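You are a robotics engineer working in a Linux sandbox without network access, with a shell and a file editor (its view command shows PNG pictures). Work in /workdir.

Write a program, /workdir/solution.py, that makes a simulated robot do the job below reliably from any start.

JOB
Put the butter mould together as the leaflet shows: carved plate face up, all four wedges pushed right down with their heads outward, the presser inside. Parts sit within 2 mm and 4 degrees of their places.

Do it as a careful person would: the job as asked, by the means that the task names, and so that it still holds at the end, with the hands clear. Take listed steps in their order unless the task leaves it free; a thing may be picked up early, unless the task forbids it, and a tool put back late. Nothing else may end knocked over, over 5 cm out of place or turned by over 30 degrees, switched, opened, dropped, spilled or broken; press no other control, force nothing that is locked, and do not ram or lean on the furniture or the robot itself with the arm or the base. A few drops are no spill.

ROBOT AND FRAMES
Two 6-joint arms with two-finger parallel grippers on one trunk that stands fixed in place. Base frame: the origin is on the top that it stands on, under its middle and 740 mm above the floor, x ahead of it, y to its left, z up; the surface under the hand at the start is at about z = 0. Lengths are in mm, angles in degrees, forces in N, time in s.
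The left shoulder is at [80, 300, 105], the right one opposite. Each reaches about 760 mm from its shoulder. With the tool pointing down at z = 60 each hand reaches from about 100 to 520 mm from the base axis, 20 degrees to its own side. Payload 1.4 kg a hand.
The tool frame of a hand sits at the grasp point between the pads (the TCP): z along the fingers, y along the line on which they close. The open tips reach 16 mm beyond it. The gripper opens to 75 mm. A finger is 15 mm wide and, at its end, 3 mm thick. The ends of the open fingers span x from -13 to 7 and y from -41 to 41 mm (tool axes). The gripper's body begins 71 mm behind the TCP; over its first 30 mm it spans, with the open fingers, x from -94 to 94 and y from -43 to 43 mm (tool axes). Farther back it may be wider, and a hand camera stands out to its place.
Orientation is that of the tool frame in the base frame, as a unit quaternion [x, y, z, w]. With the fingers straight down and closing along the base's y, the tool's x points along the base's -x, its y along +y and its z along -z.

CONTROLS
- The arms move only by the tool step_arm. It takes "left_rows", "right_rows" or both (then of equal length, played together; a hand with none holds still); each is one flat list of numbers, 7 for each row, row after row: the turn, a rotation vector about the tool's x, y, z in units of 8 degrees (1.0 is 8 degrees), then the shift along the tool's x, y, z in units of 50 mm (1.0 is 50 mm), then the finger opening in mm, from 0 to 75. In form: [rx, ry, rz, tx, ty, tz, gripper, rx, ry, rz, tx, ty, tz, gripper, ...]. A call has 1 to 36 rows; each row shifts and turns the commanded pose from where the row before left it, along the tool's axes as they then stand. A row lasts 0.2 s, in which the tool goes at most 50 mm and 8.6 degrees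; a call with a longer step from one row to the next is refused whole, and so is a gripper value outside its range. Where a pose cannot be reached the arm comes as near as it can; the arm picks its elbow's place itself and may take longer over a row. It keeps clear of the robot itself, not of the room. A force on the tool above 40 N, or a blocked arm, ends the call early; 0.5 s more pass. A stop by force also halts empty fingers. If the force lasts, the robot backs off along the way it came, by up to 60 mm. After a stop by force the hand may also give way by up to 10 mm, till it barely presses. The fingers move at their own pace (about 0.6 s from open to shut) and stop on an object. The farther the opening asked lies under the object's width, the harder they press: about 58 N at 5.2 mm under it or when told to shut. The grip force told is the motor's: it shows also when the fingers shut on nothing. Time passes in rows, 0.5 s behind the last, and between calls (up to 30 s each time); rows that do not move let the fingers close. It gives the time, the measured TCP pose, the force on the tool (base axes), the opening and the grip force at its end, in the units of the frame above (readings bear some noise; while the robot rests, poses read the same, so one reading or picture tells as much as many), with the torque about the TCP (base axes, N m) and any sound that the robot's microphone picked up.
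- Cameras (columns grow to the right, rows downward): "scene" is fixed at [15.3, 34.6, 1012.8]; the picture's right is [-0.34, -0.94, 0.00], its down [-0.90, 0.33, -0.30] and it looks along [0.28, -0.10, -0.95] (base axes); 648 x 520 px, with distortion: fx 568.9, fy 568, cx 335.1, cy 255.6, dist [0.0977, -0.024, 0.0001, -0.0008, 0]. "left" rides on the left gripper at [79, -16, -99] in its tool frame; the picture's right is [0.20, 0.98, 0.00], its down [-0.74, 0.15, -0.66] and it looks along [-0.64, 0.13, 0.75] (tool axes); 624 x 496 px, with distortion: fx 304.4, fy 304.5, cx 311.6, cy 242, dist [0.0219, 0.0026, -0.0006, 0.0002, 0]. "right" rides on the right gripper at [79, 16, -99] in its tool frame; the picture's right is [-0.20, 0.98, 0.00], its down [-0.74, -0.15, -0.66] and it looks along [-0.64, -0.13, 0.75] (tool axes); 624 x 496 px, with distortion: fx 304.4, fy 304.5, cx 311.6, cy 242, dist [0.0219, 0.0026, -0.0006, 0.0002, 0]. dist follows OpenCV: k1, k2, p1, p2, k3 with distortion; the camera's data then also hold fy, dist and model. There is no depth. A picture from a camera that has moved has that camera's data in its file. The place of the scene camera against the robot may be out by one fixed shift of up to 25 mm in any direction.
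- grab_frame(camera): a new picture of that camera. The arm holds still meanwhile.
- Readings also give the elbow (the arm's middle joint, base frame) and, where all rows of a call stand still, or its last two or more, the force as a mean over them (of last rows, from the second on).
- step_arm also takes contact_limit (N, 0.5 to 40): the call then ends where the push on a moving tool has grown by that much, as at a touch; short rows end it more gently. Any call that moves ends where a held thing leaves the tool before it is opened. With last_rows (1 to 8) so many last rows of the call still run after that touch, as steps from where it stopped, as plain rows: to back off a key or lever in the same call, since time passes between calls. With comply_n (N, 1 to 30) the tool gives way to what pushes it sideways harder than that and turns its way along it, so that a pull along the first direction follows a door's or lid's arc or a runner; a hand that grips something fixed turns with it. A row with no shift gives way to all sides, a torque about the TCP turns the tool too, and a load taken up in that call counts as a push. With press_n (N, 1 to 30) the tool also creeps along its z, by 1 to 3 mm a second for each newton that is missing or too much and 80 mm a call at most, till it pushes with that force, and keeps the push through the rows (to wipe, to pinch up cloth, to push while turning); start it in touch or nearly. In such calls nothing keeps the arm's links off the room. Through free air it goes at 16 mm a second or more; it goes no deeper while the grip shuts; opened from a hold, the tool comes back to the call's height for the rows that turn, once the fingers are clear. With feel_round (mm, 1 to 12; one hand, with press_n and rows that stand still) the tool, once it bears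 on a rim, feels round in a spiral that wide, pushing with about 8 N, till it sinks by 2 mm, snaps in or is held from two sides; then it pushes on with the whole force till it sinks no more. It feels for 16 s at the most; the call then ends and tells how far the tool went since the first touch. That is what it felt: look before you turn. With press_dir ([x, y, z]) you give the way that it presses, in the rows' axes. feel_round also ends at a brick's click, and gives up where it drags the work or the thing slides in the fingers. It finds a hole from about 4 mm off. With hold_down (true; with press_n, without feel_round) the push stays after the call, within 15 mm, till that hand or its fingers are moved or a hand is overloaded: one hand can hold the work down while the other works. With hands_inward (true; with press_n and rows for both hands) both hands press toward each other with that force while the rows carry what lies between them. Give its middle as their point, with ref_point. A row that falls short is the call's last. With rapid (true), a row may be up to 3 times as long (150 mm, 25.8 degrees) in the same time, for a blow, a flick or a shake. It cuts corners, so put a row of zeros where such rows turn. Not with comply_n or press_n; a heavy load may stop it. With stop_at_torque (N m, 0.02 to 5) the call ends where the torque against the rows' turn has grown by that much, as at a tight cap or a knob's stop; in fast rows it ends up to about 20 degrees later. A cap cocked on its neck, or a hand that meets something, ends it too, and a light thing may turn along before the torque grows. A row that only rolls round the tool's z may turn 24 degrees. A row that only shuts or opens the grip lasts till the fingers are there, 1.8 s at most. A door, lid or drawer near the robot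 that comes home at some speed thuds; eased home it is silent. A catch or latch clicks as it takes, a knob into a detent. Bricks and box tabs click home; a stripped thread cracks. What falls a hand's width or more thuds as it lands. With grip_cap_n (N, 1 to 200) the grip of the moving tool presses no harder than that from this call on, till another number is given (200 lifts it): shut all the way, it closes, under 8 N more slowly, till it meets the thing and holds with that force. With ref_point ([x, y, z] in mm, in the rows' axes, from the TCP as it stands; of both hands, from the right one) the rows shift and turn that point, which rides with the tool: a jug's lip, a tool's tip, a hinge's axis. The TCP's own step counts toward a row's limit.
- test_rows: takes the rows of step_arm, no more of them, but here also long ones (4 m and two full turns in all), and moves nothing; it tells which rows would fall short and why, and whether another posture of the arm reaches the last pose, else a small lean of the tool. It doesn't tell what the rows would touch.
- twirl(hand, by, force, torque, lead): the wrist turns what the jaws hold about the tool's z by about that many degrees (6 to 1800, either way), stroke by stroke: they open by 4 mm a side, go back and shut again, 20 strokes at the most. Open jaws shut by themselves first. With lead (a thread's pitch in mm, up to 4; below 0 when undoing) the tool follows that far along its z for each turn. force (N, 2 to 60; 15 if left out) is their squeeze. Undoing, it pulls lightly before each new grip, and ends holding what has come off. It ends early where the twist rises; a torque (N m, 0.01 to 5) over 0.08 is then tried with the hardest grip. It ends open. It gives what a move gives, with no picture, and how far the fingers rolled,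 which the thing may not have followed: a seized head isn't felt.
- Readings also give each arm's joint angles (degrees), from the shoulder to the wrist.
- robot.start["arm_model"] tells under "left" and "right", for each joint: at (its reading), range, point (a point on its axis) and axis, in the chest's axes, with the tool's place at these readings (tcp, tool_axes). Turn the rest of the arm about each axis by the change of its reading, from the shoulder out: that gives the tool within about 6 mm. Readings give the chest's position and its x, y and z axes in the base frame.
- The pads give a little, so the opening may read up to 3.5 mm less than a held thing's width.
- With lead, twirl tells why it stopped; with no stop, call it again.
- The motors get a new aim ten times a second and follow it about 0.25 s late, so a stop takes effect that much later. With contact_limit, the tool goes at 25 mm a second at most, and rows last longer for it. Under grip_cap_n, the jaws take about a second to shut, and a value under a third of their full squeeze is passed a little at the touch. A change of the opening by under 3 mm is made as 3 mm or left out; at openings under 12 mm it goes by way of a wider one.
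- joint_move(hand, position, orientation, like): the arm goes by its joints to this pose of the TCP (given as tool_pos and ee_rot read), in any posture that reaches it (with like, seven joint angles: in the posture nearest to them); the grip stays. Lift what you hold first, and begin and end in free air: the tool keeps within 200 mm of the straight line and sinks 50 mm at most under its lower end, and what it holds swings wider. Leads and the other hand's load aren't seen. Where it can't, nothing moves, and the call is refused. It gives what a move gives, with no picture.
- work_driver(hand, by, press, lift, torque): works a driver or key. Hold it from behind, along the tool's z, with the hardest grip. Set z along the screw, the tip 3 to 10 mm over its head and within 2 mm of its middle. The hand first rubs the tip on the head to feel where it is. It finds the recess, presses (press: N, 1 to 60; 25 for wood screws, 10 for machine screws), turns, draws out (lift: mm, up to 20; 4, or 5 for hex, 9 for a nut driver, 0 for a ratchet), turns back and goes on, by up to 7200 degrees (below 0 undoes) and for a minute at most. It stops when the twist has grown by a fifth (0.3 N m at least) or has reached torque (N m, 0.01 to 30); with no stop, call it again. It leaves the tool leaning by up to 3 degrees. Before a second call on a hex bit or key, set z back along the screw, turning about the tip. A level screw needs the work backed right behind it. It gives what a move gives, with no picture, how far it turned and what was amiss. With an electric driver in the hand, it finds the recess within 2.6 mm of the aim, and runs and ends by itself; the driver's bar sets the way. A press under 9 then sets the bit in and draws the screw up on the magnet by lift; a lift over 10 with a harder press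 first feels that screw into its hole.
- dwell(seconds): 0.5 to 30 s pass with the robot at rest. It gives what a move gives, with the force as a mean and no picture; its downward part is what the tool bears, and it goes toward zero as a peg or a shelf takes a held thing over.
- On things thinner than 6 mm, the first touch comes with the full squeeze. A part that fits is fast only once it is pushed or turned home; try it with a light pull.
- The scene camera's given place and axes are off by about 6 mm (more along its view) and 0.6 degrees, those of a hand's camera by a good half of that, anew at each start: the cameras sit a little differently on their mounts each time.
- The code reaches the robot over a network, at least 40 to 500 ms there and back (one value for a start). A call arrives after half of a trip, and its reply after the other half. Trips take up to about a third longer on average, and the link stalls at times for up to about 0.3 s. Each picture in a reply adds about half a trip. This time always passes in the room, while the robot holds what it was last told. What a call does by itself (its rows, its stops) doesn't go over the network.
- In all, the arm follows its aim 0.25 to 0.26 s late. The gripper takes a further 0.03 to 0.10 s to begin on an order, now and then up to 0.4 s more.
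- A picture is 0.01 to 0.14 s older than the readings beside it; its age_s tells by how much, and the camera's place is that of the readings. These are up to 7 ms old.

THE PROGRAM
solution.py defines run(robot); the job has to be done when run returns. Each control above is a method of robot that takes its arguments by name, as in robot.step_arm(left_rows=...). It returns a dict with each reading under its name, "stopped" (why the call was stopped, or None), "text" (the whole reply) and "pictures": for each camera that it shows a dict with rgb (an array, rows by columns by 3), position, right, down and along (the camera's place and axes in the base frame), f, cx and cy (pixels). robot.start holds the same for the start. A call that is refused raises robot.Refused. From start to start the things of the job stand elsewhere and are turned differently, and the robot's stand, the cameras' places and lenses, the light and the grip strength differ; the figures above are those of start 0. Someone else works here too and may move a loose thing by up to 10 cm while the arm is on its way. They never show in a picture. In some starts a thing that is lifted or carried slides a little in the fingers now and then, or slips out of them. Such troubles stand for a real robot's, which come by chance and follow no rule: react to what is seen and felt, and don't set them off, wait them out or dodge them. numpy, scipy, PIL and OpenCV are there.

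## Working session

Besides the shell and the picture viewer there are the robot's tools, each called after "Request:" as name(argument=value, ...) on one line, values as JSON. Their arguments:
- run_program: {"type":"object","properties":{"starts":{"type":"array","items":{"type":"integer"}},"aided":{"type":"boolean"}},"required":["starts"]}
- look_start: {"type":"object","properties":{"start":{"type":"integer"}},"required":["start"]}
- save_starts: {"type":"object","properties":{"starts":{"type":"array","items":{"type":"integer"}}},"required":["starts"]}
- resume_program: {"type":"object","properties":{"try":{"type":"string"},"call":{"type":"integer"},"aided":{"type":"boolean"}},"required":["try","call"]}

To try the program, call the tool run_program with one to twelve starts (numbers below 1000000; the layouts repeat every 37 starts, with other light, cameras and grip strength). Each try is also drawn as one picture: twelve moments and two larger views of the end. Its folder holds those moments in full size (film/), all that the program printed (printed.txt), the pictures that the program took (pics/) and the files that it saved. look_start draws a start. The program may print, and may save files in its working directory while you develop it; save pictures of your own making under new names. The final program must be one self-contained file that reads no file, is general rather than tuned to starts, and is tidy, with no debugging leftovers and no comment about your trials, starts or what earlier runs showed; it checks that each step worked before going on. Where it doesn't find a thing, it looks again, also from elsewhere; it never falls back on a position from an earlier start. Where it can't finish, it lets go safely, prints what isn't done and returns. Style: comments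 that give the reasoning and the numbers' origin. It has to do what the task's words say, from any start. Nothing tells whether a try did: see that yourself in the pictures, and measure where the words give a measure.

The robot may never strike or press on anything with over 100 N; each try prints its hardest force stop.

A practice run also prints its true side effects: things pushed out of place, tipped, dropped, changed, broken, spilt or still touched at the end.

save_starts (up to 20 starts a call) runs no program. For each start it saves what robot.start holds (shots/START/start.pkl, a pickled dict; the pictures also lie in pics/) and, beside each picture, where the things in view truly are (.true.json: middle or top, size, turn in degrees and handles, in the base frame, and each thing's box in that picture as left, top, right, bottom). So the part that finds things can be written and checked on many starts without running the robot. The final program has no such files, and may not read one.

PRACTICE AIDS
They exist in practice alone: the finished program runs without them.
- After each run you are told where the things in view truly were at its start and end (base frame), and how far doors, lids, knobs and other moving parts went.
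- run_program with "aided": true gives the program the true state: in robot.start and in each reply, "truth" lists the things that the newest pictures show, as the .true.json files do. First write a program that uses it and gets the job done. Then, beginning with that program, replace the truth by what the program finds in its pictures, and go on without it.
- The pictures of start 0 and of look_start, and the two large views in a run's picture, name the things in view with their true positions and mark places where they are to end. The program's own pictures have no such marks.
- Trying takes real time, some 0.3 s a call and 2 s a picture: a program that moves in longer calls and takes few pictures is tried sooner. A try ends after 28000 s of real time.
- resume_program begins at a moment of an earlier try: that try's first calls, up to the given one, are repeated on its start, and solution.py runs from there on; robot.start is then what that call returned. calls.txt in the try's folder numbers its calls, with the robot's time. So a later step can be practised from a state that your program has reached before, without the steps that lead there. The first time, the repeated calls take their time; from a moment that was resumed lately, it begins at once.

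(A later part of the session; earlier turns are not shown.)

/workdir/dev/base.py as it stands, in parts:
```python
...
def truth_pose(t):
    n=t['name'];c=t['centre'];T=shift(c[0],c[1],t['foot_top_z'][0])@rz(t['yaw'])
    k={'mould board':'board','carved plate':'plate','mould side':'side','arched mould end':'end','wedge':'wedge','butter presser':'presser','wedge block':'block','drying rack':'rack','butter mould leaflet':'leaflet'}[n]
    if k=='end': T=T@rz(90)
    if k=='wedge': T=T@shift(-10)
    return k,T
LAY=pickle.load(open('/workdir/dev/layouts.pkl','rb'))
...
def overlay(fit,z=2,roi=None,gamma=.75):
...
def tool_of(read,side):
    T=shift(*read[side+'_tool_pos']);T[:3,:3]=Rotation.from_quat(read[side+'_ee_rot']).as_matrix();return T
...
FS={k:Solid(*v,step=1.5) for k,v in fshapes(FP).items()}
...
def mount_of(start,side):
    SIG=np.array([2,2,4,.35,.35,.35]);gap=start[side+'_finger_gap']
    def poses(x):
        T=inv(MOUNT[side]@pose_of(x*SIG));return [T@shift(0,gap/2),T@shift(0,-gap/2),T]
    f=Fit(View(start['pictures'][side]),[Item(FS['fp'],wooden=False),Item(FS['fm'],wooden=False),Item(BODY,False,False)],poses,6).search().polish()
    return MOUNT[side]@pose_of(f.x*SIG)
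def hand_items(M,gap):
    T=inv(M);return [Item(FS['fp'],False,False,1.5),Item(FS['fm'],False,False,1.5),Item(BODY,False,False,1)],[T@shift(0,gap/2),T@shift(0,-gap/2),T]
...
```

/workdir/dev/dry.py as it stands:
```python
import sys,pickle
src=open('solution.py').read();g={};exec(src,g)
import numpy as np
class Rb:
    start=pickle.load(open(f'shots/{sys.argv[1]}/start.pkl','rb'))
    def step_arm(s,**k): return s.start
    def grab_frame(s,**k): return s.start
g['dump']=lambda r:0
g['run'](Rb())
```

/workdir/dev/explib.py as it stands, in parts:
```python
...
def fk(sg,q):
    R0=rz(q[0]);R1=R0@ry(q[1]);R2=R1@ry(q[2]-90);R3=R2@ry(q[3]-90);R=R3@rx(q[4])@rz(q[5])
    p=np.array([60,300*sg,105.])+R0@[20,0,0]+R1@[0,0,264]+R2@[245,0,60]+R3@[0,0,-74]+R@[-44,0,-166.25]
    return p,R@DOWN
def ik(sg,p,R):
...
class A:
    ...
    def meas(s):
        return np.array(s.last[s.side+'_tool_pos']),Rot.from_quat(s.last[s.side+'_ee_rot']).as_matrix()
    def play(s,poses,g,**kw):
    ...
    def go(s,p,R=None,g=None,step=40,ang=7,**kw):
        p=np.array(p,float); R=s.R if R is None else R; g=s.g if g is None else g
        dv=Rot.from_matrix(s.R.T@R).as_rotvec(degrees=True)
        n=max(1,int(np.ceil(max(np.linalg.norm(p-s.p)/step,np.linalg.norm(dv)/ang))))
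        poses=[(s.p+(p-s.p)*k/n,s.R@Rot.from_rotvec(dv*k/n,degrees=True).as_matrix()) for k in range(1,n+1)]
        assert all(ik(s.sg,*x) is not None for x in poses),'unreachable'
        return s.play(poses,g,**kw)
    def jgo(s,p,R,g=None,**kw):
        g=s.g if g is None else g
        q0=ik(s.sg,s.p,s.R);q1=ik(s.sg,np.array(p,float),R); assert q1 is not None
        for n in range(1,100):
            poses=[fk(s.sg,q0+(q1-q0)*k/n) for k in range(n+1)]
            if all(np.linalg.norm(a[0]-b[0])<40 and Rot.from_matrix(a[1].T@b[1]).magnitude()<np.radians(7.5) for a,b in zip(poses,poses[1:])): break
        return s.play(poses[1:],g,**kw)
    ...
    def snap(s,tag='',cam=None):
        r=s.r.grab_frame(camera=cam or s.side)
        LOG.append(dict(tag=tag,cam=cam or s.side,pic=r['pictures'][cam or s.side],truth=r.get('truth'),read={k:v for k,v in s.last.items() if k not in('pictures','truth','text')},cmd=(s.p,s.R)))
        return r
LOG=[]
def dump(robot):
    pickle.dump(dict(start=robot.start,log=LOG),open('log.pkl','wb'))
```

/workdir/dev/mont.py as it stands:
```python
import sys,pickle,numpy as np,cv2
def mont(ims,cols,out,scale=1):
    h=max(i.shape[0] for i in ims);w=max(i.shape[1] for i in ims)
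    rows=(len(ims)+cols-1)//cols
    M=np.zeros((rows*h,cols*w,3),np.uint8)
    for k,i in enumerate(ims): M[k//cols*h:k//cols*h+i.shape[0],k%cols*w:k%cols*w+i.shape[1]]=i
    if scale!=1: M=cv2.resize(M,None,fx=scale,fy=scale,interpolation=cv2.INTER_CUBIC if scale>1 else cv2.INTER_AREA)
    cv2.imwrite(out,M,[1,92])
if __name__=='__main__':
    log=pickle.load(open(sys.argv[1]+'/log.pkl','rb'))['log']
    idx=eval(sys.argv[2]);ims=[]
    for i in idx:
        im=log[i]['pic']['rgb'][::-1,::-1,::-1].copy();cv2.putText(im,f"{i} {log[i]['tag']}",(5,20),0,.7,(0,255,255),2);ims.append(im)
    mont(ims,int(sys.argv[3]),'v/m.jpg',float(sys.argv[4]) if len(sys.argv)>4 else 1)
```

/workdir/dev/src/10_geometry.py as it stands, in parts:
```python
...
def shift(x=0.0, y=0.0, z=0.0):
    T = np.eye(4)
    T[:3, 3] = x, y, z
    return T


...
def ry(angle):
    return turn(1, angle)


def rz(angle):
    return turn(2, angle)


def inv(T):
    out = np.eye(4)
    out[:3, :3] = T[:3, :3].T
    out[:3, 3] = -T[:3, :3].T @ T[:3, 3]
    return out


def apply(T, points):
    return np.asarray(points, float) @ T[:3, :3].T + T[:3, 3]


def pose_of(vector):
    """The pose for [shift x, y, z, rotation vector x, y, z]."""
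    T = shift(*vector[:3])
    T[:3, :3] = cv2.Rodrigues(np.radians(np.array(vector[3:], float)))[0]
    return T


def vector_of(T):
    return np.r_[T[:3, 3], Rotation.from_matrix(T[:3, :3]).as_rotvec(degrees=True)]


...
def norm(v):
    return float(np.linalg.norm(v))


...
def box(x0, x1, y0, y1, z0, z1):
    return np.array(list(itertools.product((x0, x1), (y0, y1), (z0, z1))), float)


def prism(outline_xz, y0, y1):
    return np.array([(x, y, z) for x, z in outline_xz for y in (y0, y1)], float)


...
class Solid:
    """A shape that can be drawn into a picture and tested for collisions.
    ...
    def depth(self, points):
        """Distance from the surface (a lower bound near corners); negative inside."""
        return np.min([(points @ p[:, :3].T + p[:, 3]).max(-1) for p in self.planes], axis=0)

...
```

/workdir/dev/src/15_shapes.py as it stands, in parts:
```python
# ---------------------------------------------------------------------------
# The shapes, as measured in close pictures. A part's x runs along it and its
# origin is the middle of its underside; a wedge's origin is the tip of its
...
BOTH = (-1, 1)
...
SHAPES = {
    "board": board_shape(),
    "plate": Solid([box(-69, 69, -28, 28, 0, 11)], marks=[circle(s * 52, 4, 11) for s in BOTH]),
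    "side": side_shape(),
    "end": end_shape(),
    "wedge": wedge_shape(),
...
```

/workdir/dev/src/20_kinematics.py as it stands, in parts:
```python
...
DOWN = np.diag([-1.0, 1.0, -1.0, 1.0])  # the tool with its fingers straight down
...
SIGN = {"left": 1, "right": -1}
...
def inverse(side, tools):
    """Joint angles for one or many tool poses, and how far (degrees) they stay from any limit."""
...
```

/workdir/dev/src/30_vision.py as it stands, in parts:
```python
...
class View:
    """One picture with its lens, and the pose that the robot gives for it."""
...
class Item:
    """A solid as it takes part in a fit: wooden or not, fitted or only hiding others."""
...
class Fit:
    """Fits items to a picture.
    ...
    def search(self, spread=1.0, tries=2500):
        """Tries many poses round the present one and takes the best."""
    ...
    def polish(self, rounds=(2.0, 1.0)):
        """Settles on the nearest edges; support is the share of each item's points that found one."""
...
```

```bash
cd /workdir; cat > dev/feas.py <<'E'
exec(open('/workdir/dev/base.py').read())
exec(open('/workdir/dev/src/15_shapes.py').read())
def hand_points(side,gap):
    f=FS['fp'].points[::3];sg=SIGN[side]
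    P=[f+[0,gap/2,0],(f+[0,gap/2,0])*[1,-1,1]]
    P.append(Solid([box(-94,12,-45,45,-101,-62)],step=10).points)
    P.append(Solid([box(70,106,-18*sg-17,-18*sg+17,-123,-84)],step=10).points)
    return np.vstack(P)
LEAF=Solid([prism([(-96,0),(96,0),(96,265),(70,265)],-210,210)])
def world(s):
    W=[]
    for t in LAY[s]:
        k,T=truth_pose(t)
        if k=='leaflet': T=T@rz(90)
        W.append((k,T))
    if s==1: W.append(('rack',shift(761,63)@rz(-86)))
    return W
SH=dict(SHAPES,leaflet=LEAF)
TILT=range(-70,71,5)
def grasps(k):
    G=[]
    def add(p,yaws,gap):
        for y in yaws:
            for t in TILT: G.append((shift(*p)@rz(y)@ry(t)@DOWN,gap,t,y,p))
    if k=='plate':
        for x in(0,-25,25): add((x,0,16.5),(0,180),72)
    if k=='side':
        for x in(0,-25,25,-55,55): add((x,0,60),(0,180),30)
    if k=='end':
        for x in(0,-15,15,-45,45): add((x,0,66 if abs(x)<30 else 56),(0,180),26)
    if k=='wedge':
        add((10,0,70),(0,180),22)
    if k=='presser': add((0,0,72),range(0,360,15),50)
    return G
def seats(k):
    if k=='plate': return [(0,[shift(0,0,15+h)@rz(a) for h in(0,18)]) for a in(0,180)]
    if k=='side': return [(y,[shift(0,36.5*y,10+h)@rz(a) for h in(0,20)]) for a in(0,180) for y in BOTH]
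    if k=='end': return [(x,[shift(x*(77+d),0,15+h)@rz(90+a) for d,h in((0,0),(48,0),(48,8))]) for a in(0,180) for x in BOTH]
    if k=='wedge': return [((x,y),[shift(84*x,36.5*y,h)@rz(90-90*x) for h in(35,63)]) for x in BOTH for y in BOTH]
    if k=='presser': return [(0,[shift(0,0,h)@rz(a) for h in(26,95)]) for a in(0,180)]
BUILT={'plate':[],'side':[('plate',shift(0,0,15))]}
BUILT['end']=BUILT['side']+[('side',shift(0,36.5*y,10)) for y in BOTH]
BUILT['wedge']=BUILT['end']+[('end',shift(77*x,0,15)@rz(90)) for x in BOTH]
BUILT['presser']=BUILT['wedge']+[('wedge',shift(84*x,36.5*y,19)@rz(90-90*x)) for x in BOTH for y in BOTH]
def clear(P,W,m=1.5):
    if P[:,2].min()<1: return False
    for k,T in W:
        S=SH[k];Q=apply(inv(T),P);Q=Q[np.linalg.norm(Q-S.middle,axis=1)<S.radius+m]
        if len(Q) and S.depth(Q).min()<m: return False
    return True
def analyse(s,ROOM=3):
    W=world(s);B=[T for k,T in W if k=='board'][0];out={}
    for k in['plate','side','end','wedge','presser']:
        G=grasps(k);GT=np.array([g[0] for g in G])
        gone={'plate':[],'side':['plate'],'end':['plate','side'],'wedge':['plate','side','end'],'presser':['plate','side','end','wedge']}[k]
        W2=[w for w in W if w[0] not in gone]+[(n,B@T) for n,T in BUILT[k]]
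        pick={};place={}
        for side in SIGN:
            HP={}
            def ok(path,W3):
                good=np.all([inverse(side,T@GT)[1]>ROOM for T in path],0)
                for i in np.flatnonzero(good):
                    gap=G[i][1]
                    if gap not in HP: HP[gap]=hand_points(side,gap)
                    good[i]=clear(apply(path[0]@GT[i],HP[gap]),W3)
                return good
            for i,(n,T) in enumerate([w for w in W2 if w[0]==k]):
                lift={'plate':15,'side':18,'end':18,'wedge':30,'presser':15}[k]
                pick[side,i]=ok([T,shift(0,0,lift)@T],W2)
            for j,path in seats(k):
                place[side,j]=place.get((side,j),False)|ok([B@T for T in path],W2)
        I=sorted({i for _,i in pick});J=sorted({j for _,j in place})
        tl=np.array([abs(g[2])+(1000 if abs(g[4][0])>30 else 0) for g in G])
        def cost(i,j):
            c=[(tl[pick[sd,i]&place[sd,j]].min(),sd[0]) for sd in SIGN if (pick[sd,i]&place[sd,j]).any()]
            if c: return min(c)
            a=[(tl[pick[sd,i]].min(),sd[0]) for sd in SIGN if pick[sd,i].any()];b=[(tl[place[sd,j]].min(),sd[0]) for sd in SIGN if place[sd,j].any()]
            if a and b: return (5000,'[%s%d>%s%d]'%(min(a)[1],min(a)[0],min(b)[1],min(b)[0]))
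            return (99999,'[NO %s]'%('pick' if not a else 'place'))
        C={(i,j):cost(i,j) for i in I for j in J}
        best=min(itertools.permutations(J),key=lambda p:sum(C[i,j][0]**1.5 for i,j in zip(I,p)))
        out[k]=' '.join(C[i,j][1]+(str(C[i,j][0]) if C[i,j][0]<5000 else '') for i,j in zip(I,best))
    return out
if __name__=='__main__':
    for s in range(37):
        print(s,' | '.join(k+' '+v for k,v in analyse(s).items()),flush=True)
E
time python3 dev/feas.py
```

```text
0 plate r0 | side l10 l25 | end r45 l0 | wedge r15 r30 r0 r0 | presser r15
1 plate l0 | side l65 l1065 | end [NO pick] [NO pick] | wedge r30 [r0>l35] [r0>l0] r15 | presser l20
2 plate l0 | side l0 l0 | end l0 l0 | wedge l30 l35 r15 r10 | presser r35
3 plate l0 | side l0 l0 | end l0 l0 | wedge [r40>l0] [r35>l0] r30 r20 | presser r40
4 plate r0 | side l5 l0 | end r55 l0 | wedge r0 r0 r0 r0 | presser r5
5 plate l0 | side l0 l0 | end l0 l5 | wedge l15 l25 l30 [NO pick] | presser l5
6 plate r0 | side r40 l20 | end l15 [l10>r0] | wedge [r5>l25] r15 r0 [r0>l15] | presser r20
7 plate l0 | side l0 l0 | end l0 l0 | wedge l40 l45 r20 r10 | presser r35
8 plate l0 | side l0 l10 | end l5 l10 | wedge [NO place] r40 r5 r10 | presser r30
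9 plate l0 | side l0 l0 | end l0 l0 | wedge l20 l30 r15 r10 | presser r30
10 plate l0 | side l0 l0 | end l0 l0 | wedge l35 l40 r20 r20 | presser r45
11 plate l0 | side l0 l0 | end l0 l0 | wedge l35 l40 r30 [r0>l0] | presser r35
12 plate l0 | side l0 l0 | end l0 l0 | wedge l30 l40 [r15>l0] [r10>l0] | presser l25
13 plate r0 | side l0 l0 | end l0 l0 | wedge l35 l45 [l50>l0] [NO pick] | presser r25
14 plate r0 | side l5 l0 | end l0 r45 | wedge r5 [r5>l0] r20 r15 | presser r15
15 plate r0 | side l5 l15 | end l0 l50 | wedge r10 r15 r0 r0 | presser r5
16 plate r0 | side l0 l0 | end l0 l5 | wedge r10 r10 r0 r0 | presser r5
17 plate l0 | side l0 l0 | end l0 [l1005>l0] | wedge l30 l35 [r0>l0] [r0>l0] | presser r40
18 plate r0 | side l0 l0 | end l0 l0 | wedge r5 r0 r5 r10 | presser r5
19 plate r0 | side l0 l0 | end l0 l5 | wedge r0 r0 r5 r10 | presser r5
20 plate l0 | side l0 l0 | end l0 l0 | wedge l25 l35 r5 r30 | presser r30
21 plate r0 | side l0 l5 | end l0 r45 | wedge r0 r0 r10 r0 | presser r5
22 plate r0 | side l0 l0 | end l0 l5 | wedge r0 r0 r0 r0 | presser r5
23 plate r0 | side l0 l0 | end l5 l0 | wedge r20 r15 r0 r0 | presser r5
24 plate r0 | side l0 l0 | end l0 l5 | wedge r0 r0 r15 r20 | presser r5
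25 plate r0 | side l0 l0 | end l20 l0 | wedge r0 r0 r25 r20 | presser r15
26 plate r0 | side l0 l0 | end l0 l10 | wedge r0 r0 r10 r20 | presser r10
27 plate r0 | side l0 l0 | end l5 l0 | wedge r25 r35 [NO pick] [NO pick] | presser r5
28 plate l0 | side l0 l0 | end l10 l0 | wedge [r20>l10] [r15>l15] r25 r15 | presser r35
29 plate r0 | side l0 l0 | end l0 l0 | wedge [r0>l0] r10 r0 r10 | presser r5
30 plate l10 | side l5 l10 | end l5 l45 | wedge [r0>l20] r25 r45 r5 | presser r35
31 plate r0 | side l0 l0 | end l0 l5 | wedge [r5>l0] [r0>l0] r10 r5 | presser r20
32 plate r0 | side l5 l0 | end l0 l25 | wedge r0 r0 r20 [r0>l20] | presser r10
33 plate r0 | side l0 l0 | end l0 l25 | wedge r0 r0 r0 r5 | presser r10
34 plate r0 | side l0 l0 | end l0 l10 | wedge r0 r0 [r0>r5] [r0>l10] | presser r10
35 plate r0 | side l20 l5 | end r35 l0 | wedge r0 r0 r30 r15 | presser r15
36 plate l0 | side l0 l0 | end l0 l0 | wedge l25 l30 r5 r20 | presser r25
real	1m39.660s
user	1m39.719s
sys	0m0.120s
```

```bash
cd /workdir; cat dev/explib.py > solution.py; cat >> solution.py <<'E'
def run(robot):
    a=A(robot,'right')
    D=[]
    a.go(a.p+[-40,0,15])
    a.jgo([300,-120,130],rz(30)@ry(-10)@DOWN)
    rng=np.random.default_rng(0)
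    q=ik(a.sg,a.p,a.R);q0=q.copy()
    def rec(tag):
        D.append((tag,a.last['t'],ik(a.sg,a.p,a.R),ik(a.sg,*a.meas()),a.last['right_wrist_force'],a.last['right_joint angles']))
    rec('s')
    print(a.last['right_tool_pos'],a.last['right_ee_rot'])
    for k in range(4): a.last=robot.dwell(seconds=1);rec('dw')
    a.snap('a');print(LOG[-1]['pic']['position'],LOG[-1]['pic']['right'])
    for d in [.1]*14+[-.1]*20+[.3]*6+[-.6]*4+[1,1,-1,-1,2,-2]:
        q=q+d*np.array([1,1,-1,2,2,2]);a.play([fk(a.sg,q)],75);rec('st')
        if abs(d)>.25: a.snap('b')
    for k in range(4): a.last=robot.dwell(seconds=2);rec('dw')
    # stiffness: press on the bare table with shut fingers
    a.jgo([230,-170,60],rz(30)@DOWN,g=0)
    a.go([230,-170,24]);rec('p')
    for z in range(22,-2,-2):
        a.go([230,-170,z]);rec('p')
        if a.last['right_wrist_force'][2]>25: break
    a.go([230,-170,60])
    pickle.dump(D,open('D.pkl','wb'));dump(robot)
E
python3 dev/dry.py 0 | tail -3
```

```text
right cmd [ 356.3 -296.6  137. ] err [ 40.   0. -15.] [0. 0. 0.] F [-1.2, -0.3, -0.9] gap 74.9 t 0.0 None []
right cmd [ 300. -120.  130.] err [  96.3 -176.6   -8. ] [ -2.69  11.31 -29.64] F [-1.2, -0.3, -0.9] gap 74.9 t 0.0 None []
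[396.3, -296.6, 122.0] [-0.002, 1.0, 0.003, -0.013]Traceback (most recent call last):
  File "/workdir/dev/dry.py", line 9, in <module>
    g['run'](Rb())
    ~~~~~~~~^^^^^^
  File "<string>", line 97, in run
AttributeError: 'Rb' object has no attribute 'dwell'
```

Request:
run_program(starts=[0], aided=true)

```text
start 0: the program ran to its end; ended at 82 s after 92 calls; force stops 0; side effects: none; picture: runs/009_start0/film.png
truly, at the start (base frame, mm): mould board middle [394.0, -61.0, 12.0], turned -89.0 degrees; carved plate middle [241.0, -296.0, 6.0], turned -157.0 degrees; mould side middle [305.0, 231.0, 43.0], turned -104.0 degrees; arched mould end middle [406.0, 205.0, 46.0], turned -14.0 degrees; wedge middle [396.0, -298.0, 43.0], turned -73.0 degrees; wedge middle [407.0, -335.0, 43.0], turned -73.0 degrees; mould side middle [356.0, 218.0, 43.0], turned -104.0 degrees; arched mould end middle [457.0, 192.0, 46.0], turned -14.0 degrees; wedge middle [418.0, -371.0, 43.0], turned -73.0 degrees; wedge middle [429.0, -408.0, 43.0], turned -73.0 degrees; butter presser middle [484.0, -521.0, 42.0], turned -156.0 degrees; wedge block middle [411.0, -350.0, 15.0], turned -73.0 degrees; drying rack middle [381.0, 212.0, 10.0], turned -14.0 degrees; butter mould leaflet middle [670.0, -96.0, 133.0], turned -92.0 degrees
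truly, at the end (base frame, mm): mould board middle [394.0, -61.0, 12.0], turned -89.0 degrees; carved plate middle [241.0, -296.0, 6.0], turned -157.0 degrees; mould side middle [305.0, 231.0, 43.0], turned -104.0 degrees; arched mould end middle [406.0, 205.0, 46.0], turned -14.0 degrees; wedge middle [396.0, -298.0, 43.0], turned -73.0 degrees; wedge middle [407.0, -335.0, 43.0], turned -73.0 degrees; mould side middle [356.0, 218.0, 43.0], turned -104.0 degrees; arched mould end middle [457.0, 192.0, 46.0], turned -14.0 degrees; wedge middle [418.0, -371.0, 43.0], turned -73.0 degrees; wedge middle [429.0, -408.0, 43.0], turned -73.0 degrees; butter presser middle [484.0, -521.0, 42.0], turned -156.0 degrees; drying rack middle [381.0, 212.0, 10.0], turned -14.0 degrees; wedge block middle [411.0, -350.0, 15.0], turned -73.0 degrees; butter mould leaflet middle [670.0, -96.0, 133.0], turned -92.0 degrees
[]
right cmd [ 310.8 -126.4  130.7] err [-0.9  1.7  0.4] [0.07 0.49 0.42] F [1.0, 1.5, 1.3] gap 74.9 t 50.1 None []
right cmd [ 301.8 -121.   130.1] err [ 0.2 -2.5  0.8] [ 0.21 -0.1  -0.38] F [-0.1, -0.7, -0.8] gap 74.9 t 51.2 None []
right cmd [ 292.8 -115.9  129.8] err [-0.5 -1.8  0.8] [-0.2  -0.01 -0.4 ] F [-2.6, -1.2, -1.0] gap 74.9 t 52.3 None []
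right cmd [ 301.8 -121.   130.1] err [-1.5  1.  -0.2] [-0.21  0.37  0.3 ] F [-1.6, -0.5, -1.7] gap 74.9 t 53.5 None []
right cmd [ 310.8 -126.4  130.7] err [-0.8  1.5 -0.2] [-0.05  0.34  0.76] F [0.3, 0.8, 0.2] gap 74.9 t 54.6 None []
right cmd [ 292.8 -115.9  129.8] err [ 0.9 -2.1 -0.4] [-0.24  0.1  -0.29] F [-2.0, -0.6, -1.6] gap 74.9 t 55.7 None []
right cmd [ 310.8 -126.4  130.7] err [-0.3  1.9 -2.2] [-0.06  0.58  0.41] F [0.8, 0.4, 1.4] gap 74.9 t 57.0 None []
right cmd [ 230. -170.   60.] err [ 2.  -1.8  1.1] [-0.28  0.16 -0.34] F [1.2, 1.6, 0.2] gap 0.0 t 69.2 None []
right cmd [ 230. -170.   24.] err [ 2.9 -0.1  4.1] [-0.05 -0.25 -0.2 ] F [0.9, -0.1, 0.4] gap 0.0 t 70.1 None []
right cmd [ 230. -170.   22.] err [1.7 0.5 3.3] [-0.08 -0.14  0.02] F [1.6, -0.1, 0.5] gap 0.0 t 70.9 None []
right cmd [ 230. -170.   20.] err [1.5 0.1 2.5] [-0.08 -0.14  0.02] F [-0.3, 1.2, -0.1] gap 0.0 t 71.8 None []
right cmd [ 230. -170.   18.] err [1.5 0.  1.8] [-0.08 -0.14 -0.09] F [0.1, -1.0, 0.4] gap 0.0 t 72.7 None []
right cmd [ 230. -170.   16.] err [ 1.4 -0.1  2.3] [-0.08 -0.14 -0.09] F [-0.1, -0.4, 0.5] gap 0.0 t 73.5 None []
right cmd [ 230. -170.   14.] err [1.1 0.3 2.6] [-0.08 -0.14  0.02] F [0.3, -0.7, 2.5] gap 0.0 t 74.4 None []
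right cmd [ 230. -170.   12.] err [1.2 0.4 4.5] [-0.08 -0.14  0.02] F [-0.6, -1.5, 3.8] gap 0.0 t 75.2 None []
right cmd [ 230. -170.   10.] err [1.2 0.2 6.4] [-0.08 -0.14  0.02] F [2.3, -0.3, 6.1] gap 0.0 t 76.1 None []
right cmd [ 230. -170.    8.] err [1.2 0.2 8.3] [-0.08 -0.14  0.02] F [0.8, 0.2, 9.0] gap 0.0 t 77.0 None []
right cmd [ 230. -170.    6.] err [ 1.2  0.2 10.2] [-0.08 -0.14  0.02] F [1.4, 0.4, 10.1] gap 0.0 t 77.8 None []
right cmd [ 230. -170.    4.] err [ 1.2  0.3 12.2] [-0.08 -0.14  0.02] F [1.8, 0.6, 12.3] gap 0.0 t 78.7 None []
right cmd [ 230. -170.    2.] err [ 1.4  0.  14.1] [-0.08 -0.14 -0.09] F [0.6, 0.7, 13.9] gap 0.0 t 79.5 None []
right cmd [ 230. -170.    0.] err [ 1.6 -0.2 15.7] [-0.08 -0.14 -0.09] F [0.7, -0.4, 15.1] gap 0.0 t 80.4 None []
right cmd [ 230. -170.   60.] err [ 0.9 -0.9 -1.4] [-0.39  0.13 -0.09] F [0.3, -0.3, 0.0] gap 0.0 t 81.5 None []
```

```bash
cd /workdir; python3 - <<'E'
import pickle,numpy as np
np.set_printoptions(suppress=True,precision=2,linewidth=170,floatmode='fixed',sign=' ')
D=pickle.load(open('runs/009_start0/D.pkl','rb'))
q0=D[0][2]
for tag,t,qc,qm,F,ja in D: print(tag,t,(qc-q0)[:1],'err',qm-qc,'m',qm-q0,np.array(F))
L=pickle.load(open('runs/009_start0/log.pkl','rb'))['log']
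print(L[0]['pic']['position'],L[0]['pic']['right'],L[0]['read'])
E
```

```text
s 2.8 [ 0.00] err [ 0.14  0.65 -0.64  0.29 -0.09  0.00] m [ 0.14  0.65 -0.64  0.29 -0.09  0.00] [ 1.00  0.60  0.20]
dw 4.4 [ 0.00] err [ 0.28  0.74 -0.79  0.45 -0.07 -0.14] m [ 0.28  0.74 -0.79  0.45 -0.07 -0.14] [ 0.60 -0.10  0.30]
dw 6.1 [ 0.00] err [ 0.27  0.73 -0.75  0.43 -0.07 -0.13] m [ 0.27  0.73 -0.75  0.43 -0.07 -0.13] [ 0.10  1.40 -0.30]
dw 7.8 [ 0.00] err [ 0.27  0.73 -0.75  0.43 -0.07 -0.13] m [ 0.27  0.73 -0.75  0.43 -0.07 -0.13] [ 0.50 -0.10 -0.20]
dw 9.4 [ 0.00] err [ 0.28  0.71 -0.73  0.42 -0.07 -0.14] m [ 0.28  0.71 -0.73  0.42 -0.07 -0.14] [ 1.00  0.60  0.60]
st 10.5 [ 0.10] err [ 0.07  0.57 -0.56  0.15 -0.13 -0.13] m [ 0.17  0.67 -0.66  0.35  0.07  0.07] [ 1.10  0.30 -0.60]
st 11.4 [ 0.20] err [ 0.10  0.40 -0.21  0.04 -0.36 -0.24] m [ 0.30  0.60 -0.41  0.44  0.04  0.16] [ 0.90 -0.10  0.20]
st 12.2 [ 0.30] err [ 0.07  0.32 -0.13  0.11 -0.32 -0.28] m [ 0.37  0.62 -0.43  0.71  0.28  0.32] [-0.20 -0.40  0.00]
st 13.1 [ 0.40] err [ 0.08  0.24 -0.05 -0.09 -0.53 -0.48] m [ 0.48  0.64 -0.45  0.71  0.27  0.32] [ 0.00 -0.20 -1.00]
st 13.9 [ 0.50] err [-0.08  0.14  0.05 -0.02 -0.48 -0.53] m [ 0.42  0.64 -0.45  0.98  0.52  0.47] [-0.10  0.60  0.50]
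st 14.8 [ 0.60] err [-0.08 -0.02  0.00  0.03 -0.42 -0.63] m [ 0.52  0.58 -0.60  1.23  0.78  0.57] [-0.10 -0.20 -0.20]
st 15.7 [ 0.70] err [-0.23 -0.06  0.08 -0.10 -0.28 -0.30] m [ 0.47  0.64 -0.62  1.30  1.12  1.10] [ 0.00  0.10 -0.20]
st 16.5 [ 0.80] err [-0.19 -0.18  0.21 -0.28 -0.20 -0.07] m [ 0.61  0.62 -0.59  1.32  1.40  1.53] [-0.80 -0.10 -0.50]
st 17.4 [ 0.90] err [-0.13 -0.31  0.30 -0.44 -0.41 -0.18] m [ 0.77  0.59 -0.60  1.36  1.39  1.62] [ 0.30 -0.30  0.10]
st 18.3 [ 1.00] err [-0.16  0.05 -0.10  0.04 -0.35 -0.25] m [ 0.84  1.05 -1.10  2.04  1.65  1.75] [-2.00 -1.70 -1.60]
st 19.1 [ 1.10] err [-0.00 -0.06 -0.03 -0.06 -0.42 -0.35] m [ 1.10  1.04 -1.13  2.14  1.78  1.85] [-0.20 -1.10 -0.10]
st 20.0 [ 1.20] err [-0.09 -0.09  0.00 -0.23 -0.36 -0.47] m [ 1.11  1.11 -1.20  2.17  2.04  1.93] [ 0.30 -0.30  0.10]
st 20.9 [ 1.30] err [-0.06 -0.02  0.16 -0.26 -0.25 -0.09] m [ 1.24  1.28 -1.14  2.34  2.35  2.51] [-0.20 -0.30 -0.20]
st 21.8 [ 1.40] err [-0.23  0.11  0.02 -0.17 -0.21 -0.13] m [ 1.17  1.51 -1.38  2.63  2.59  2.67] [ 1.50  0.10  0.00]
st 22.6 [ 1.30] err [-0.11  0.17 -0.04 -0.03 -0.16  0.06] m [ 1.19  1.47 -1.34  2.57  2.44  2.66] [ 0.70 -0.80  0.60]
st 23.5 [ 1.20] err [-0.05  0.26 -0.11  0.15  0.04  0.30] m [ 1.15  1.46 -1.31  2.55  2.44  2.70] [ 0.50  0.00 -0.20]
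st 24.3 [ 1.10] err [ 0.05  0.32 -0.18  0.21 -0.08  0.05] m [ 1.15  1.42 -1.28  2.41  2.12  2.25] [-0.20  0.10 -0.40]
st 25.2 [ 1.00] err [-0.03  0.27 -0.03 -0.08  0.22  0.28] m [ 0.97  1.27 -1.03  1.92  2.22  2.28] [ 1.30 -0.30  1.10]
st 26.1 [ 0.90] err [ 0.07  0.37 -0.12  0.12  0.06  0.39] m [ 0.97  1.27 -1.02  1.92  1.86  2.19] [ 0.40  0.50  0.20]
st 26.9 [ 0.80] err [-0.02  0.13  0.04  0.04  0.23  0.20] m [ 0.78  0.93 -0.76  1.64  1.83  1.80] [ 1.20  1.60  0.20]
st 27.8 [ 0.70] err [ 0.07  0.33 -0.12  0.29  0.21  0.43] m [ 0.77  1.03 -0.82  1.69  1.61  1.83] [-1.20 -0.80 -0.60]
st 28.6 [ 0.60] err [ 0.08  0.30 -0.06 -0.09  0.19  0.26] m [ 0.68  0.90 -0.66  1.11  1.39  1.46] [-0.20 -1.00  0.10]
st 29.5 [ 0.50] err [ 0.09  0.42 -0.29  0.21  0.13  0.32] m [ 0.59  0.92 -0.79  1.21  1.13  1.32] [ 0.70  0.30  0.70]
st 30.3 [ 0.40] err [ 0.08  0.46 -0.24  0.25  0.18  0.41] m [ 0.48  0.86 -0.64  1.05  0.98  1.21] [-0.20 -0.20  0.90]
st 31.2 [ 0.30] err [ 0.07  0.24 -0.08  0.14  0.33  0.14] m [ 0.37  0.54 -0.38  0.74  0.93  0.74] [ 0.10  1.10  0.90]
st 32.0 [ 0.20] err [ 0.16  0.45 -0.30  0.44  0.31  0.26] m [ 0.36  0.65 -0.50  0.84  0.71  0.66] [-0.90 -0.60 -1.20]
st 33.0 [ 0.10] err [-0.04  0.45 -0.30  0.27  0.51  0.29] m [ 0.06  0.55 -0.40  0.47  0.71  0.49] [ 0.20  0.00 -0.30]
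st 33.9 [ 0.00] err [ 0.07  0.58 -0.48  0.48  0.17  0.16] m [ 0.07  0.58 -0.48  0.48  0.17  0.16] [ 1.80 -0.30 -0.50]
st 34.8 [-0.10] err [-0.05  0.50 -0.43  0.39  0.25  0.23] m [-0.15  0.40 -0.33  0.19  0.05  0.03] [-1.00  0.10  0.30]
st 35.7 [-0.20] err [ 0.08  0.46 -0.45  0.37  0.19  0.20] m [-0.12  0.26 -0.25 -0.03 -0.21 -0.20] [ 2.00  2.00  0.60]
st 36.6 [-0.30] err [ 0.17  0.62 -0.64  0.55  0.50  0.40] m [-0.13  0.32 -0.34 -0.05 -0.10 -0.20] [ 0.30 -0.20  0.00]
st 37.5 [-0.40] err [ 0.05  0.45 -0.52  0.47  0.30  0.17] m [-0.35  0.05 -0.12 -0.33 -0.50 -0.63] [ 1.40  0.10  0.80]
st 38.3 [-0.50] err [ 0.11  0.60 -0.66  0.59  0.36  0.42] m [-0.39  0.10 -0.16 -0.41 -0.64 -0.58] [ 0.80 -0.20  0.60]
st 39.2 [-0.60] err [ 0.10  0.47 -0.32  0.20  0.26  0.29] m [-0.50 -0.13  0.28 -1.00 -0.94 -0.91] [-1.10 -1.80 -0.90]
st 40.1 [-0.30] err [-0.16  0.07  0.09 -0.32  0.06 -0.28] m [-0.46 -0.23  0.39 -0.92 -0.54 -0.88] [-0.60  0.30 -0.50]
st 41.2 [-0.00] err [-0.16 -0.03  0.13 -0.16 -0.09 -0.17] m [-0.16 -0.03  0.13 -0.16 -0.09 -0.17] [-1.40 -0.90 -0.20]
st 42.3 [ 0.30] err [-0.21 -0.26  0.40 -0.39 -0.15 -0.37] m [ 0.09  0.04  0.10  0.21  0.45  0.23] [ 0.00  0.10 -0.20]
st 43.4 [ 0.60] err [-0.21  0.02  0.11 -0.22 -0.18 -0.37] m [ 0.39  0.62 -0.49  0.98  1.02  0.83] [-0.20 -0.60 -0.30]
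st 44.5 [ 0.90] err [-0.11  0.20 -0.15  0.07 -0.33 -0.46] m [ 0.79  1.10 -1.05  1.87  1.47  1.34] [-0.90 -0.60 -0.40]
st 45.6 [ 1.20] err [-0.31  0.03  0.09 -0.15 -0.10 -0.27] m [ 0.89  1.23 -1.11  2.25  2.30  2.13] [-0.50 -0.50 -0.50]
st 46.7 [ 0.60] err [ 0.02  0.41 -0.28  0.14  0.23  0.20] m [ 0.62  1.01 -0.88  1.34  1.43  1.40] [-0.40  1.40 -0.50]
st 47.8 [-0.00] err [ 0.11  0.47 -0.45  0.37  0.36  0.46] m [ 0.11  0.47 -0.45  0.37  0.36  0.46] [-0.30  1.10  0.10]
st 49.0 [-0.60] err [ 0.30  0.73 -0.68  0.51  0.34  0.44] m [-0.30  0.13 -0.08 -0.69 -0.86 -0.76] [ 1.40  1.20  1.10]
st 50.1 [-1.20] err [ 0.16  0.39 -0.53  0.49  0.39  0.18] m [-1.04 -0.81  0.67 -1.91 -2.01 -2.22] [ 1.00  1.50  1.30]
st 51.2 [-0.20] err [-0.46 -0.47  0.34 -0.07  0.12  0.06] m [-0.66 -0.67  0.54 -0.47 -0.28 -0.34] [-0.10 -0.70 -0.80]
st 52.3 [ 0.80] err [-0.14 -0.21  0.05  0.27 -0.20 -0.24] m [ 0.66  0.59 -0.75  1.87  1.40  1.36] [-2.60 -1.20 -1.00]
st 53.5 [-0.20] err [ 0.30  0.27 -0.26  0.41  0.05 -0.01] m [ 0.10  0.07 -0.06  0.01 -0.35 -0.41] [-1.60 -0.50 -1.70]
st 54.6 [-1.20] err [ 0.23  0.32 -0.31  0.27  0.27  0.49] m [-0.97 -0.88  0.89 -2.13 -2.13 -1.91] [ 0.30  0.80  0.20]
st 55.7 [ 0.80] err [-0.35  0.09 -0.01  0.14 -0.12  0.08] m [ 0.45  0.89 -0.81  1.74  1.48  1.68] [-2.00 -0.60 -1.60]
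st 57.0 [-1.20] err [ 0.16  0.65 -0.23  0.08  0.33  0.18] m [-1.04 -0.55  0.97 -2.32 -2.07 -2.22] [ 0.80  0.40  1.40]
dw 60.0 [-1.20] err [-0.00  0.58 -0.13  0.04  0.36  0.34] m [-1.20 -0.62  1.07 -2.36 -2.04 -2.06] [ 0.10 -0.10  0.30]
dw 62.7 [-1.20] err [-0.04  0.57 -0.11  0.03  0.35  0.15] m [-1.24 -0.63  1.09 -2.37 -2.05 -2.25] [ 0.50  0.10 -1.00]
dw 65.4 [-1.20] err [-0.04  0.57 -0.09  0.01  0.35  0.15] m [-1.24 -0.63  1.11 -2.39 -2.05 -2.25] [ 0.50 -0.30 -0.10]
dw 68.0 [-1.20] err [-0.04  0.57 -0.09  0.01  0.35  0.15] m [-1.24 -0.63  1.11 -2.39 -2.05 -2.25] [ 0.70 -0.10  1.00]
p 70.1 [-0.41] err [-0.31 -0.07 -0.98  0.88 -0.19  0.10] m [ -0.72  -4.70  29.72 -15.26   0.95   0.42] [ 0.90 -0.10  0.40]
p 70.9 [-0.41] err [-0.03 -0.03 -0.81  0.77 -0.15  0.05] m [ -0.44  -4.46  30.19 -15.86   0.99   0.36] [ 1.60 -0.10  0.50]
p 71.8 [-0.41] err [-0.08 -0.04 -0.60  0.58 -0.15  0.10] m [ -0.49  -4.27  30.69 -16.55   0.99   0.41] [-0.30  1.20 -0.10]
p 72.7 [-0.41] err [-0.12  0.01 -0.48  0.40 -0.15  0.02] m [ -0.53  -4.02  31.10 -17.21   0.99   0.34] [ 0.10 -1.00  0.40]
p 73.5 [-0.41] err [-0.12 -0.08 -0.51  0.53 -0.15  0.03] m [ -0.53  -3.89  31.35 -17.59   0.99   0.34] [-0.10 -0.40  0.50]
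p 74.4 [-0.41] err [ 0.01 -0.12 -0.55  0.60 -0.15  0.01] m [ -0.40  -3.72  31.59 -18.01   0.99   0.32] [ 0.30 -0.70  2.50]
p 75.2 [-0.41] err [ 0.01 -0.29 -0.85  1.08 -0.15  0.00] m [ -0.40  -3.68  31.58 -18.03   0.99   0.32] [-0.60 -1.50  3.80]
p 76.1 [-0.41] err [-0.02 -0.53 -1.09  1.55 -0.15  0.04] m [ -0.43  -3.69  31.62 -18.06   0.99   0.35] [ 2.30 -0.30  6.10]
p 77.0 [-0.41] err [-0.02 -0.75 -1.35  2.03 -0.15  0.04] m [ -0.43  -3.68  31.63 -18.08   0.99   0.35] [ 0.80  0.20  9.00]
p 77.8 [-0.41] err [-0.02 -0.97 -1.60  2.50 -0.15  0.04] m [ -0.43  -3.67  31.65 -18.11   0.99   0.35] [  1.40   0.40  10.10]
p 78.7 [-0.41] err [-0.00 -1.19 -1.88  3.01 -0.15  0.02] m [ -0.42  -3.66  31.63 -18.11   0.99   0.33] [  1.80   0.60  12.30]
p 79.5 [-0.41] err [-0.10 -1.42 -2.13  3.48 -0.15  0.01] m [ -0.51  -3.65  31.65 -18.13   0.99   0.32] [  0.60   0.70  13.90]
p 80.4 [-0.41] err [-0.17 -1.61 -2.34  3.89 -0.15  0.07] m [ -0.58  -3.60  31.70 -18.23   0.99   0.38] [ 0.70 -0.40 15.10]
[ 211.00 -151.50  214.30] [-0.32  0.95  0.03] {'stopped': None, 't': 9.4, 'left_tool_pos': [397.5, 295.9, 123.8], 'left_ee_rot': [0.001, 1.0, -0.003, -0.006], 'left_wrist_force': [-0.9, -0.1, -0.1], 'left_mean force': [0.03, 0.05, 0.0], 'left_torque': [0.01, 0.01, 0.01], 'left_finger_gap': 74.9, 'left_grasp_force': 0.1, 'left_joint angles': [0.5, 25.4, 0.0, 73.9, 81.4, 89.7, 0.4], 'left_elbow': [192.9, 298.9, 343.9], 'right_tool_pos': [300.4, -118.0, 129.7], 'right_ee_rot': [-0.259, 0.962, 0.021, 0.081], 'right_wrist_force': [1.0, 0.6, 0.6], 'right_mean force': [0.93, 0.45, 0.47], 'right_torque': [0.02, 0.0, 0.01], 'right_finger_gap': 74.9, 'right_grasp_force': 0.1, 'right_joint angles': [36.8, 7.1, 0.0, 95.2, 68.2, 91.2, 6.5], 'right_elbow': [102.1, -267.8, 367.0], 'chest position': [-0.2, 0.1, 105.1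], 'chest axes': [[1.0, 0.0, 0.0], [0.0, 1.0, 0.0], [0.0, 0.0, 1.0]]}
```

```bash
cd /workdir; cat > /tmp/t1.py <<'E'
exec(open('/workdir/dev/base.py').read())
exec(open('/workdir/dev/src/15_shapes.py').read())
D=pickle.load(open('runs/009_start0/log.pkl','rb'));L=D['log']
print(repr(L[0]['pic']['position']),[float(x) for x in L[0]['pic']['right']])
M=mount_of(D['start'],'right');GM=inv(tool_of(D['start'],'right'))@View(D['start']['pictures']['right']).given
B=[T for k,T in map(truth_pose,LAY[0]) if k=='board'][0]
SIG=np.array([5,5,5,3,3,3]);x=None
for l in L:
    v=View(l['pic']);read=v.given@inv(GM);hi,hp=hand_items(M,75)
    f=Fit(v,[Item(SHAPES['board'])]+hi,lambda x:[inv(read@pose_of(x*SIG)@M)@B]+hp,6,x)
    if x is None: f.search().polish().search(.3)
    f.polish();x=f.x
    q=inverse('right',read)[0]
    print((q-inverse('right',shift(300,-120,130)@rz(30)@ry(-10)@DOWN)[0])[0].round(2),f.x*SIG,f.support[0].round(2),f.count[0],(np.sqrt(np.diag(np.linalg.inv(f.information)))*SIG), vector_of(inv(tool_of(l['read'],'right'))@read)[:3])
cv2.imwrite('v/m.jpg',overlay(f,2))
E
python3 /tmp/t1.py
```

```text
array([ 211. , -151.5,  214.3]) [-0.3202, 0.9467, 0.0325]
0.25 [ 2.    0.94 -0.89  1.06 -0.64  2.28] 0.98 613 [0.38 0.72 0.56 0.18 0.19 0.12] [0.34 0.06 0.45]
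-0.44 [ 1.66  0.58 -1.03  1.17 -0.66  2.38] 0.98 604 [0.37 0.72 0.58 0.17 0.19 0.12] [ 0.09  0.13 -0.07]
-0.08 [ 1.81  0.7  -0.99  1.16 -0.71  2.35] 0.98 604 [0.38 0.75 0.59 0.18 0.2  0.13] [0.69 0.28 0.24]
0.01 [ 2.12  0.52 -0.95  1.2  -0.7   2.39] 0.98 599 [0.39 0.75 0.58 0.18 0.19 0.13] [ 0.05 -0.15  0.28]
0.37 [ 1.84  0.59 -0.87  1.22 -0.66  2.41] 0.97 600 [0.4  0.77 0.61 0.18 0.2  0.14] [ 0.3  -0.08  0.08]
0.68 [ 1.65  0.55 -0.82  1.21 -0.67  2.42] 0.98 596 [0.41 0.79 0.63 0.18 0.2  0.14] [ 0.62 -0.24  0.35]
0.86 [ 2.14  0.2  -0.45  1.2  -0.68  2.37] 0.98 589 [0.43 0.8  0.62 0.18 0.2  0.15] [-0.05  0.02 -0.14]
0.58 [ 2.1   2.17 -0.73  1.08 -0.54  2.1 ] 0.98 596 [0.42 0.78 0.61 0.18 0.2  0.14] [0.41 0.3  0.09]
0.07 [ 2.04  2.36 -0.93  1.04 -0.63  2.07] 0.98 597 [0.4  0.76 0.6  0.18 0.2  0.13] [ 0.57 -0.15  0.28]
-0.5 [ 1.91  2.16 -0.94  0.99 -0.65  2.11] 0.98 606 [0.37 0.71 0.57 0.17 0.19 0.12] [ 0.51 -1.07  0.3 ]
-1.02 [ 1.94  2.27 -1.31  0.99 -0.64  2.07] 0.99 607 [0.36 0.68 0.56 0.17 0.19 0.1 ] [0.22 0.16 0.39]
-0.47 [ 1.71  0.09 -1.27  1.18 -0.67  2.45] 0.98 600 [0.38 0.75 0.62 0.18 0.2  0.12] [-0.04  1.04  0.26]
0.7 [ 1.98  0.49 -0.98  1.21 -0.67  2.41] 0.97 593 [0.42 0.8  0.65 0.18 0.21 0.14] [0.39 0.17 0.17]
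-0.02 [ 2.23  2.21 -1.04  1.01 -0.67  2.07] 0.97 608 [0.38 0.75 0.58 0.18 0.19 0.13] [ 0.19 -0.1   0.32]
-0.99 [ 1.97  2.09 -1.31  0.97 -0.65  2.08] 0.98 610 [0.36 0.67 0.56 0.17 0.19 0.1 ] [0.51 0.16 0.06]
0.41 [ 2.    0.51 -0.87  1.2  -0.64  2.42] 0.97 588 [0.42 0.79 0.65 0.18 0.21 0.14] [ 0.05 -0.25  0.19]
-1.2 [ 1.9   1.96 -1.28  0.97 -0.66  2.14] 0.99 611 [0.35 0.66 0.55 0.17 0.19 0.1 ] [ 0.31 -0.92  0.15]
```

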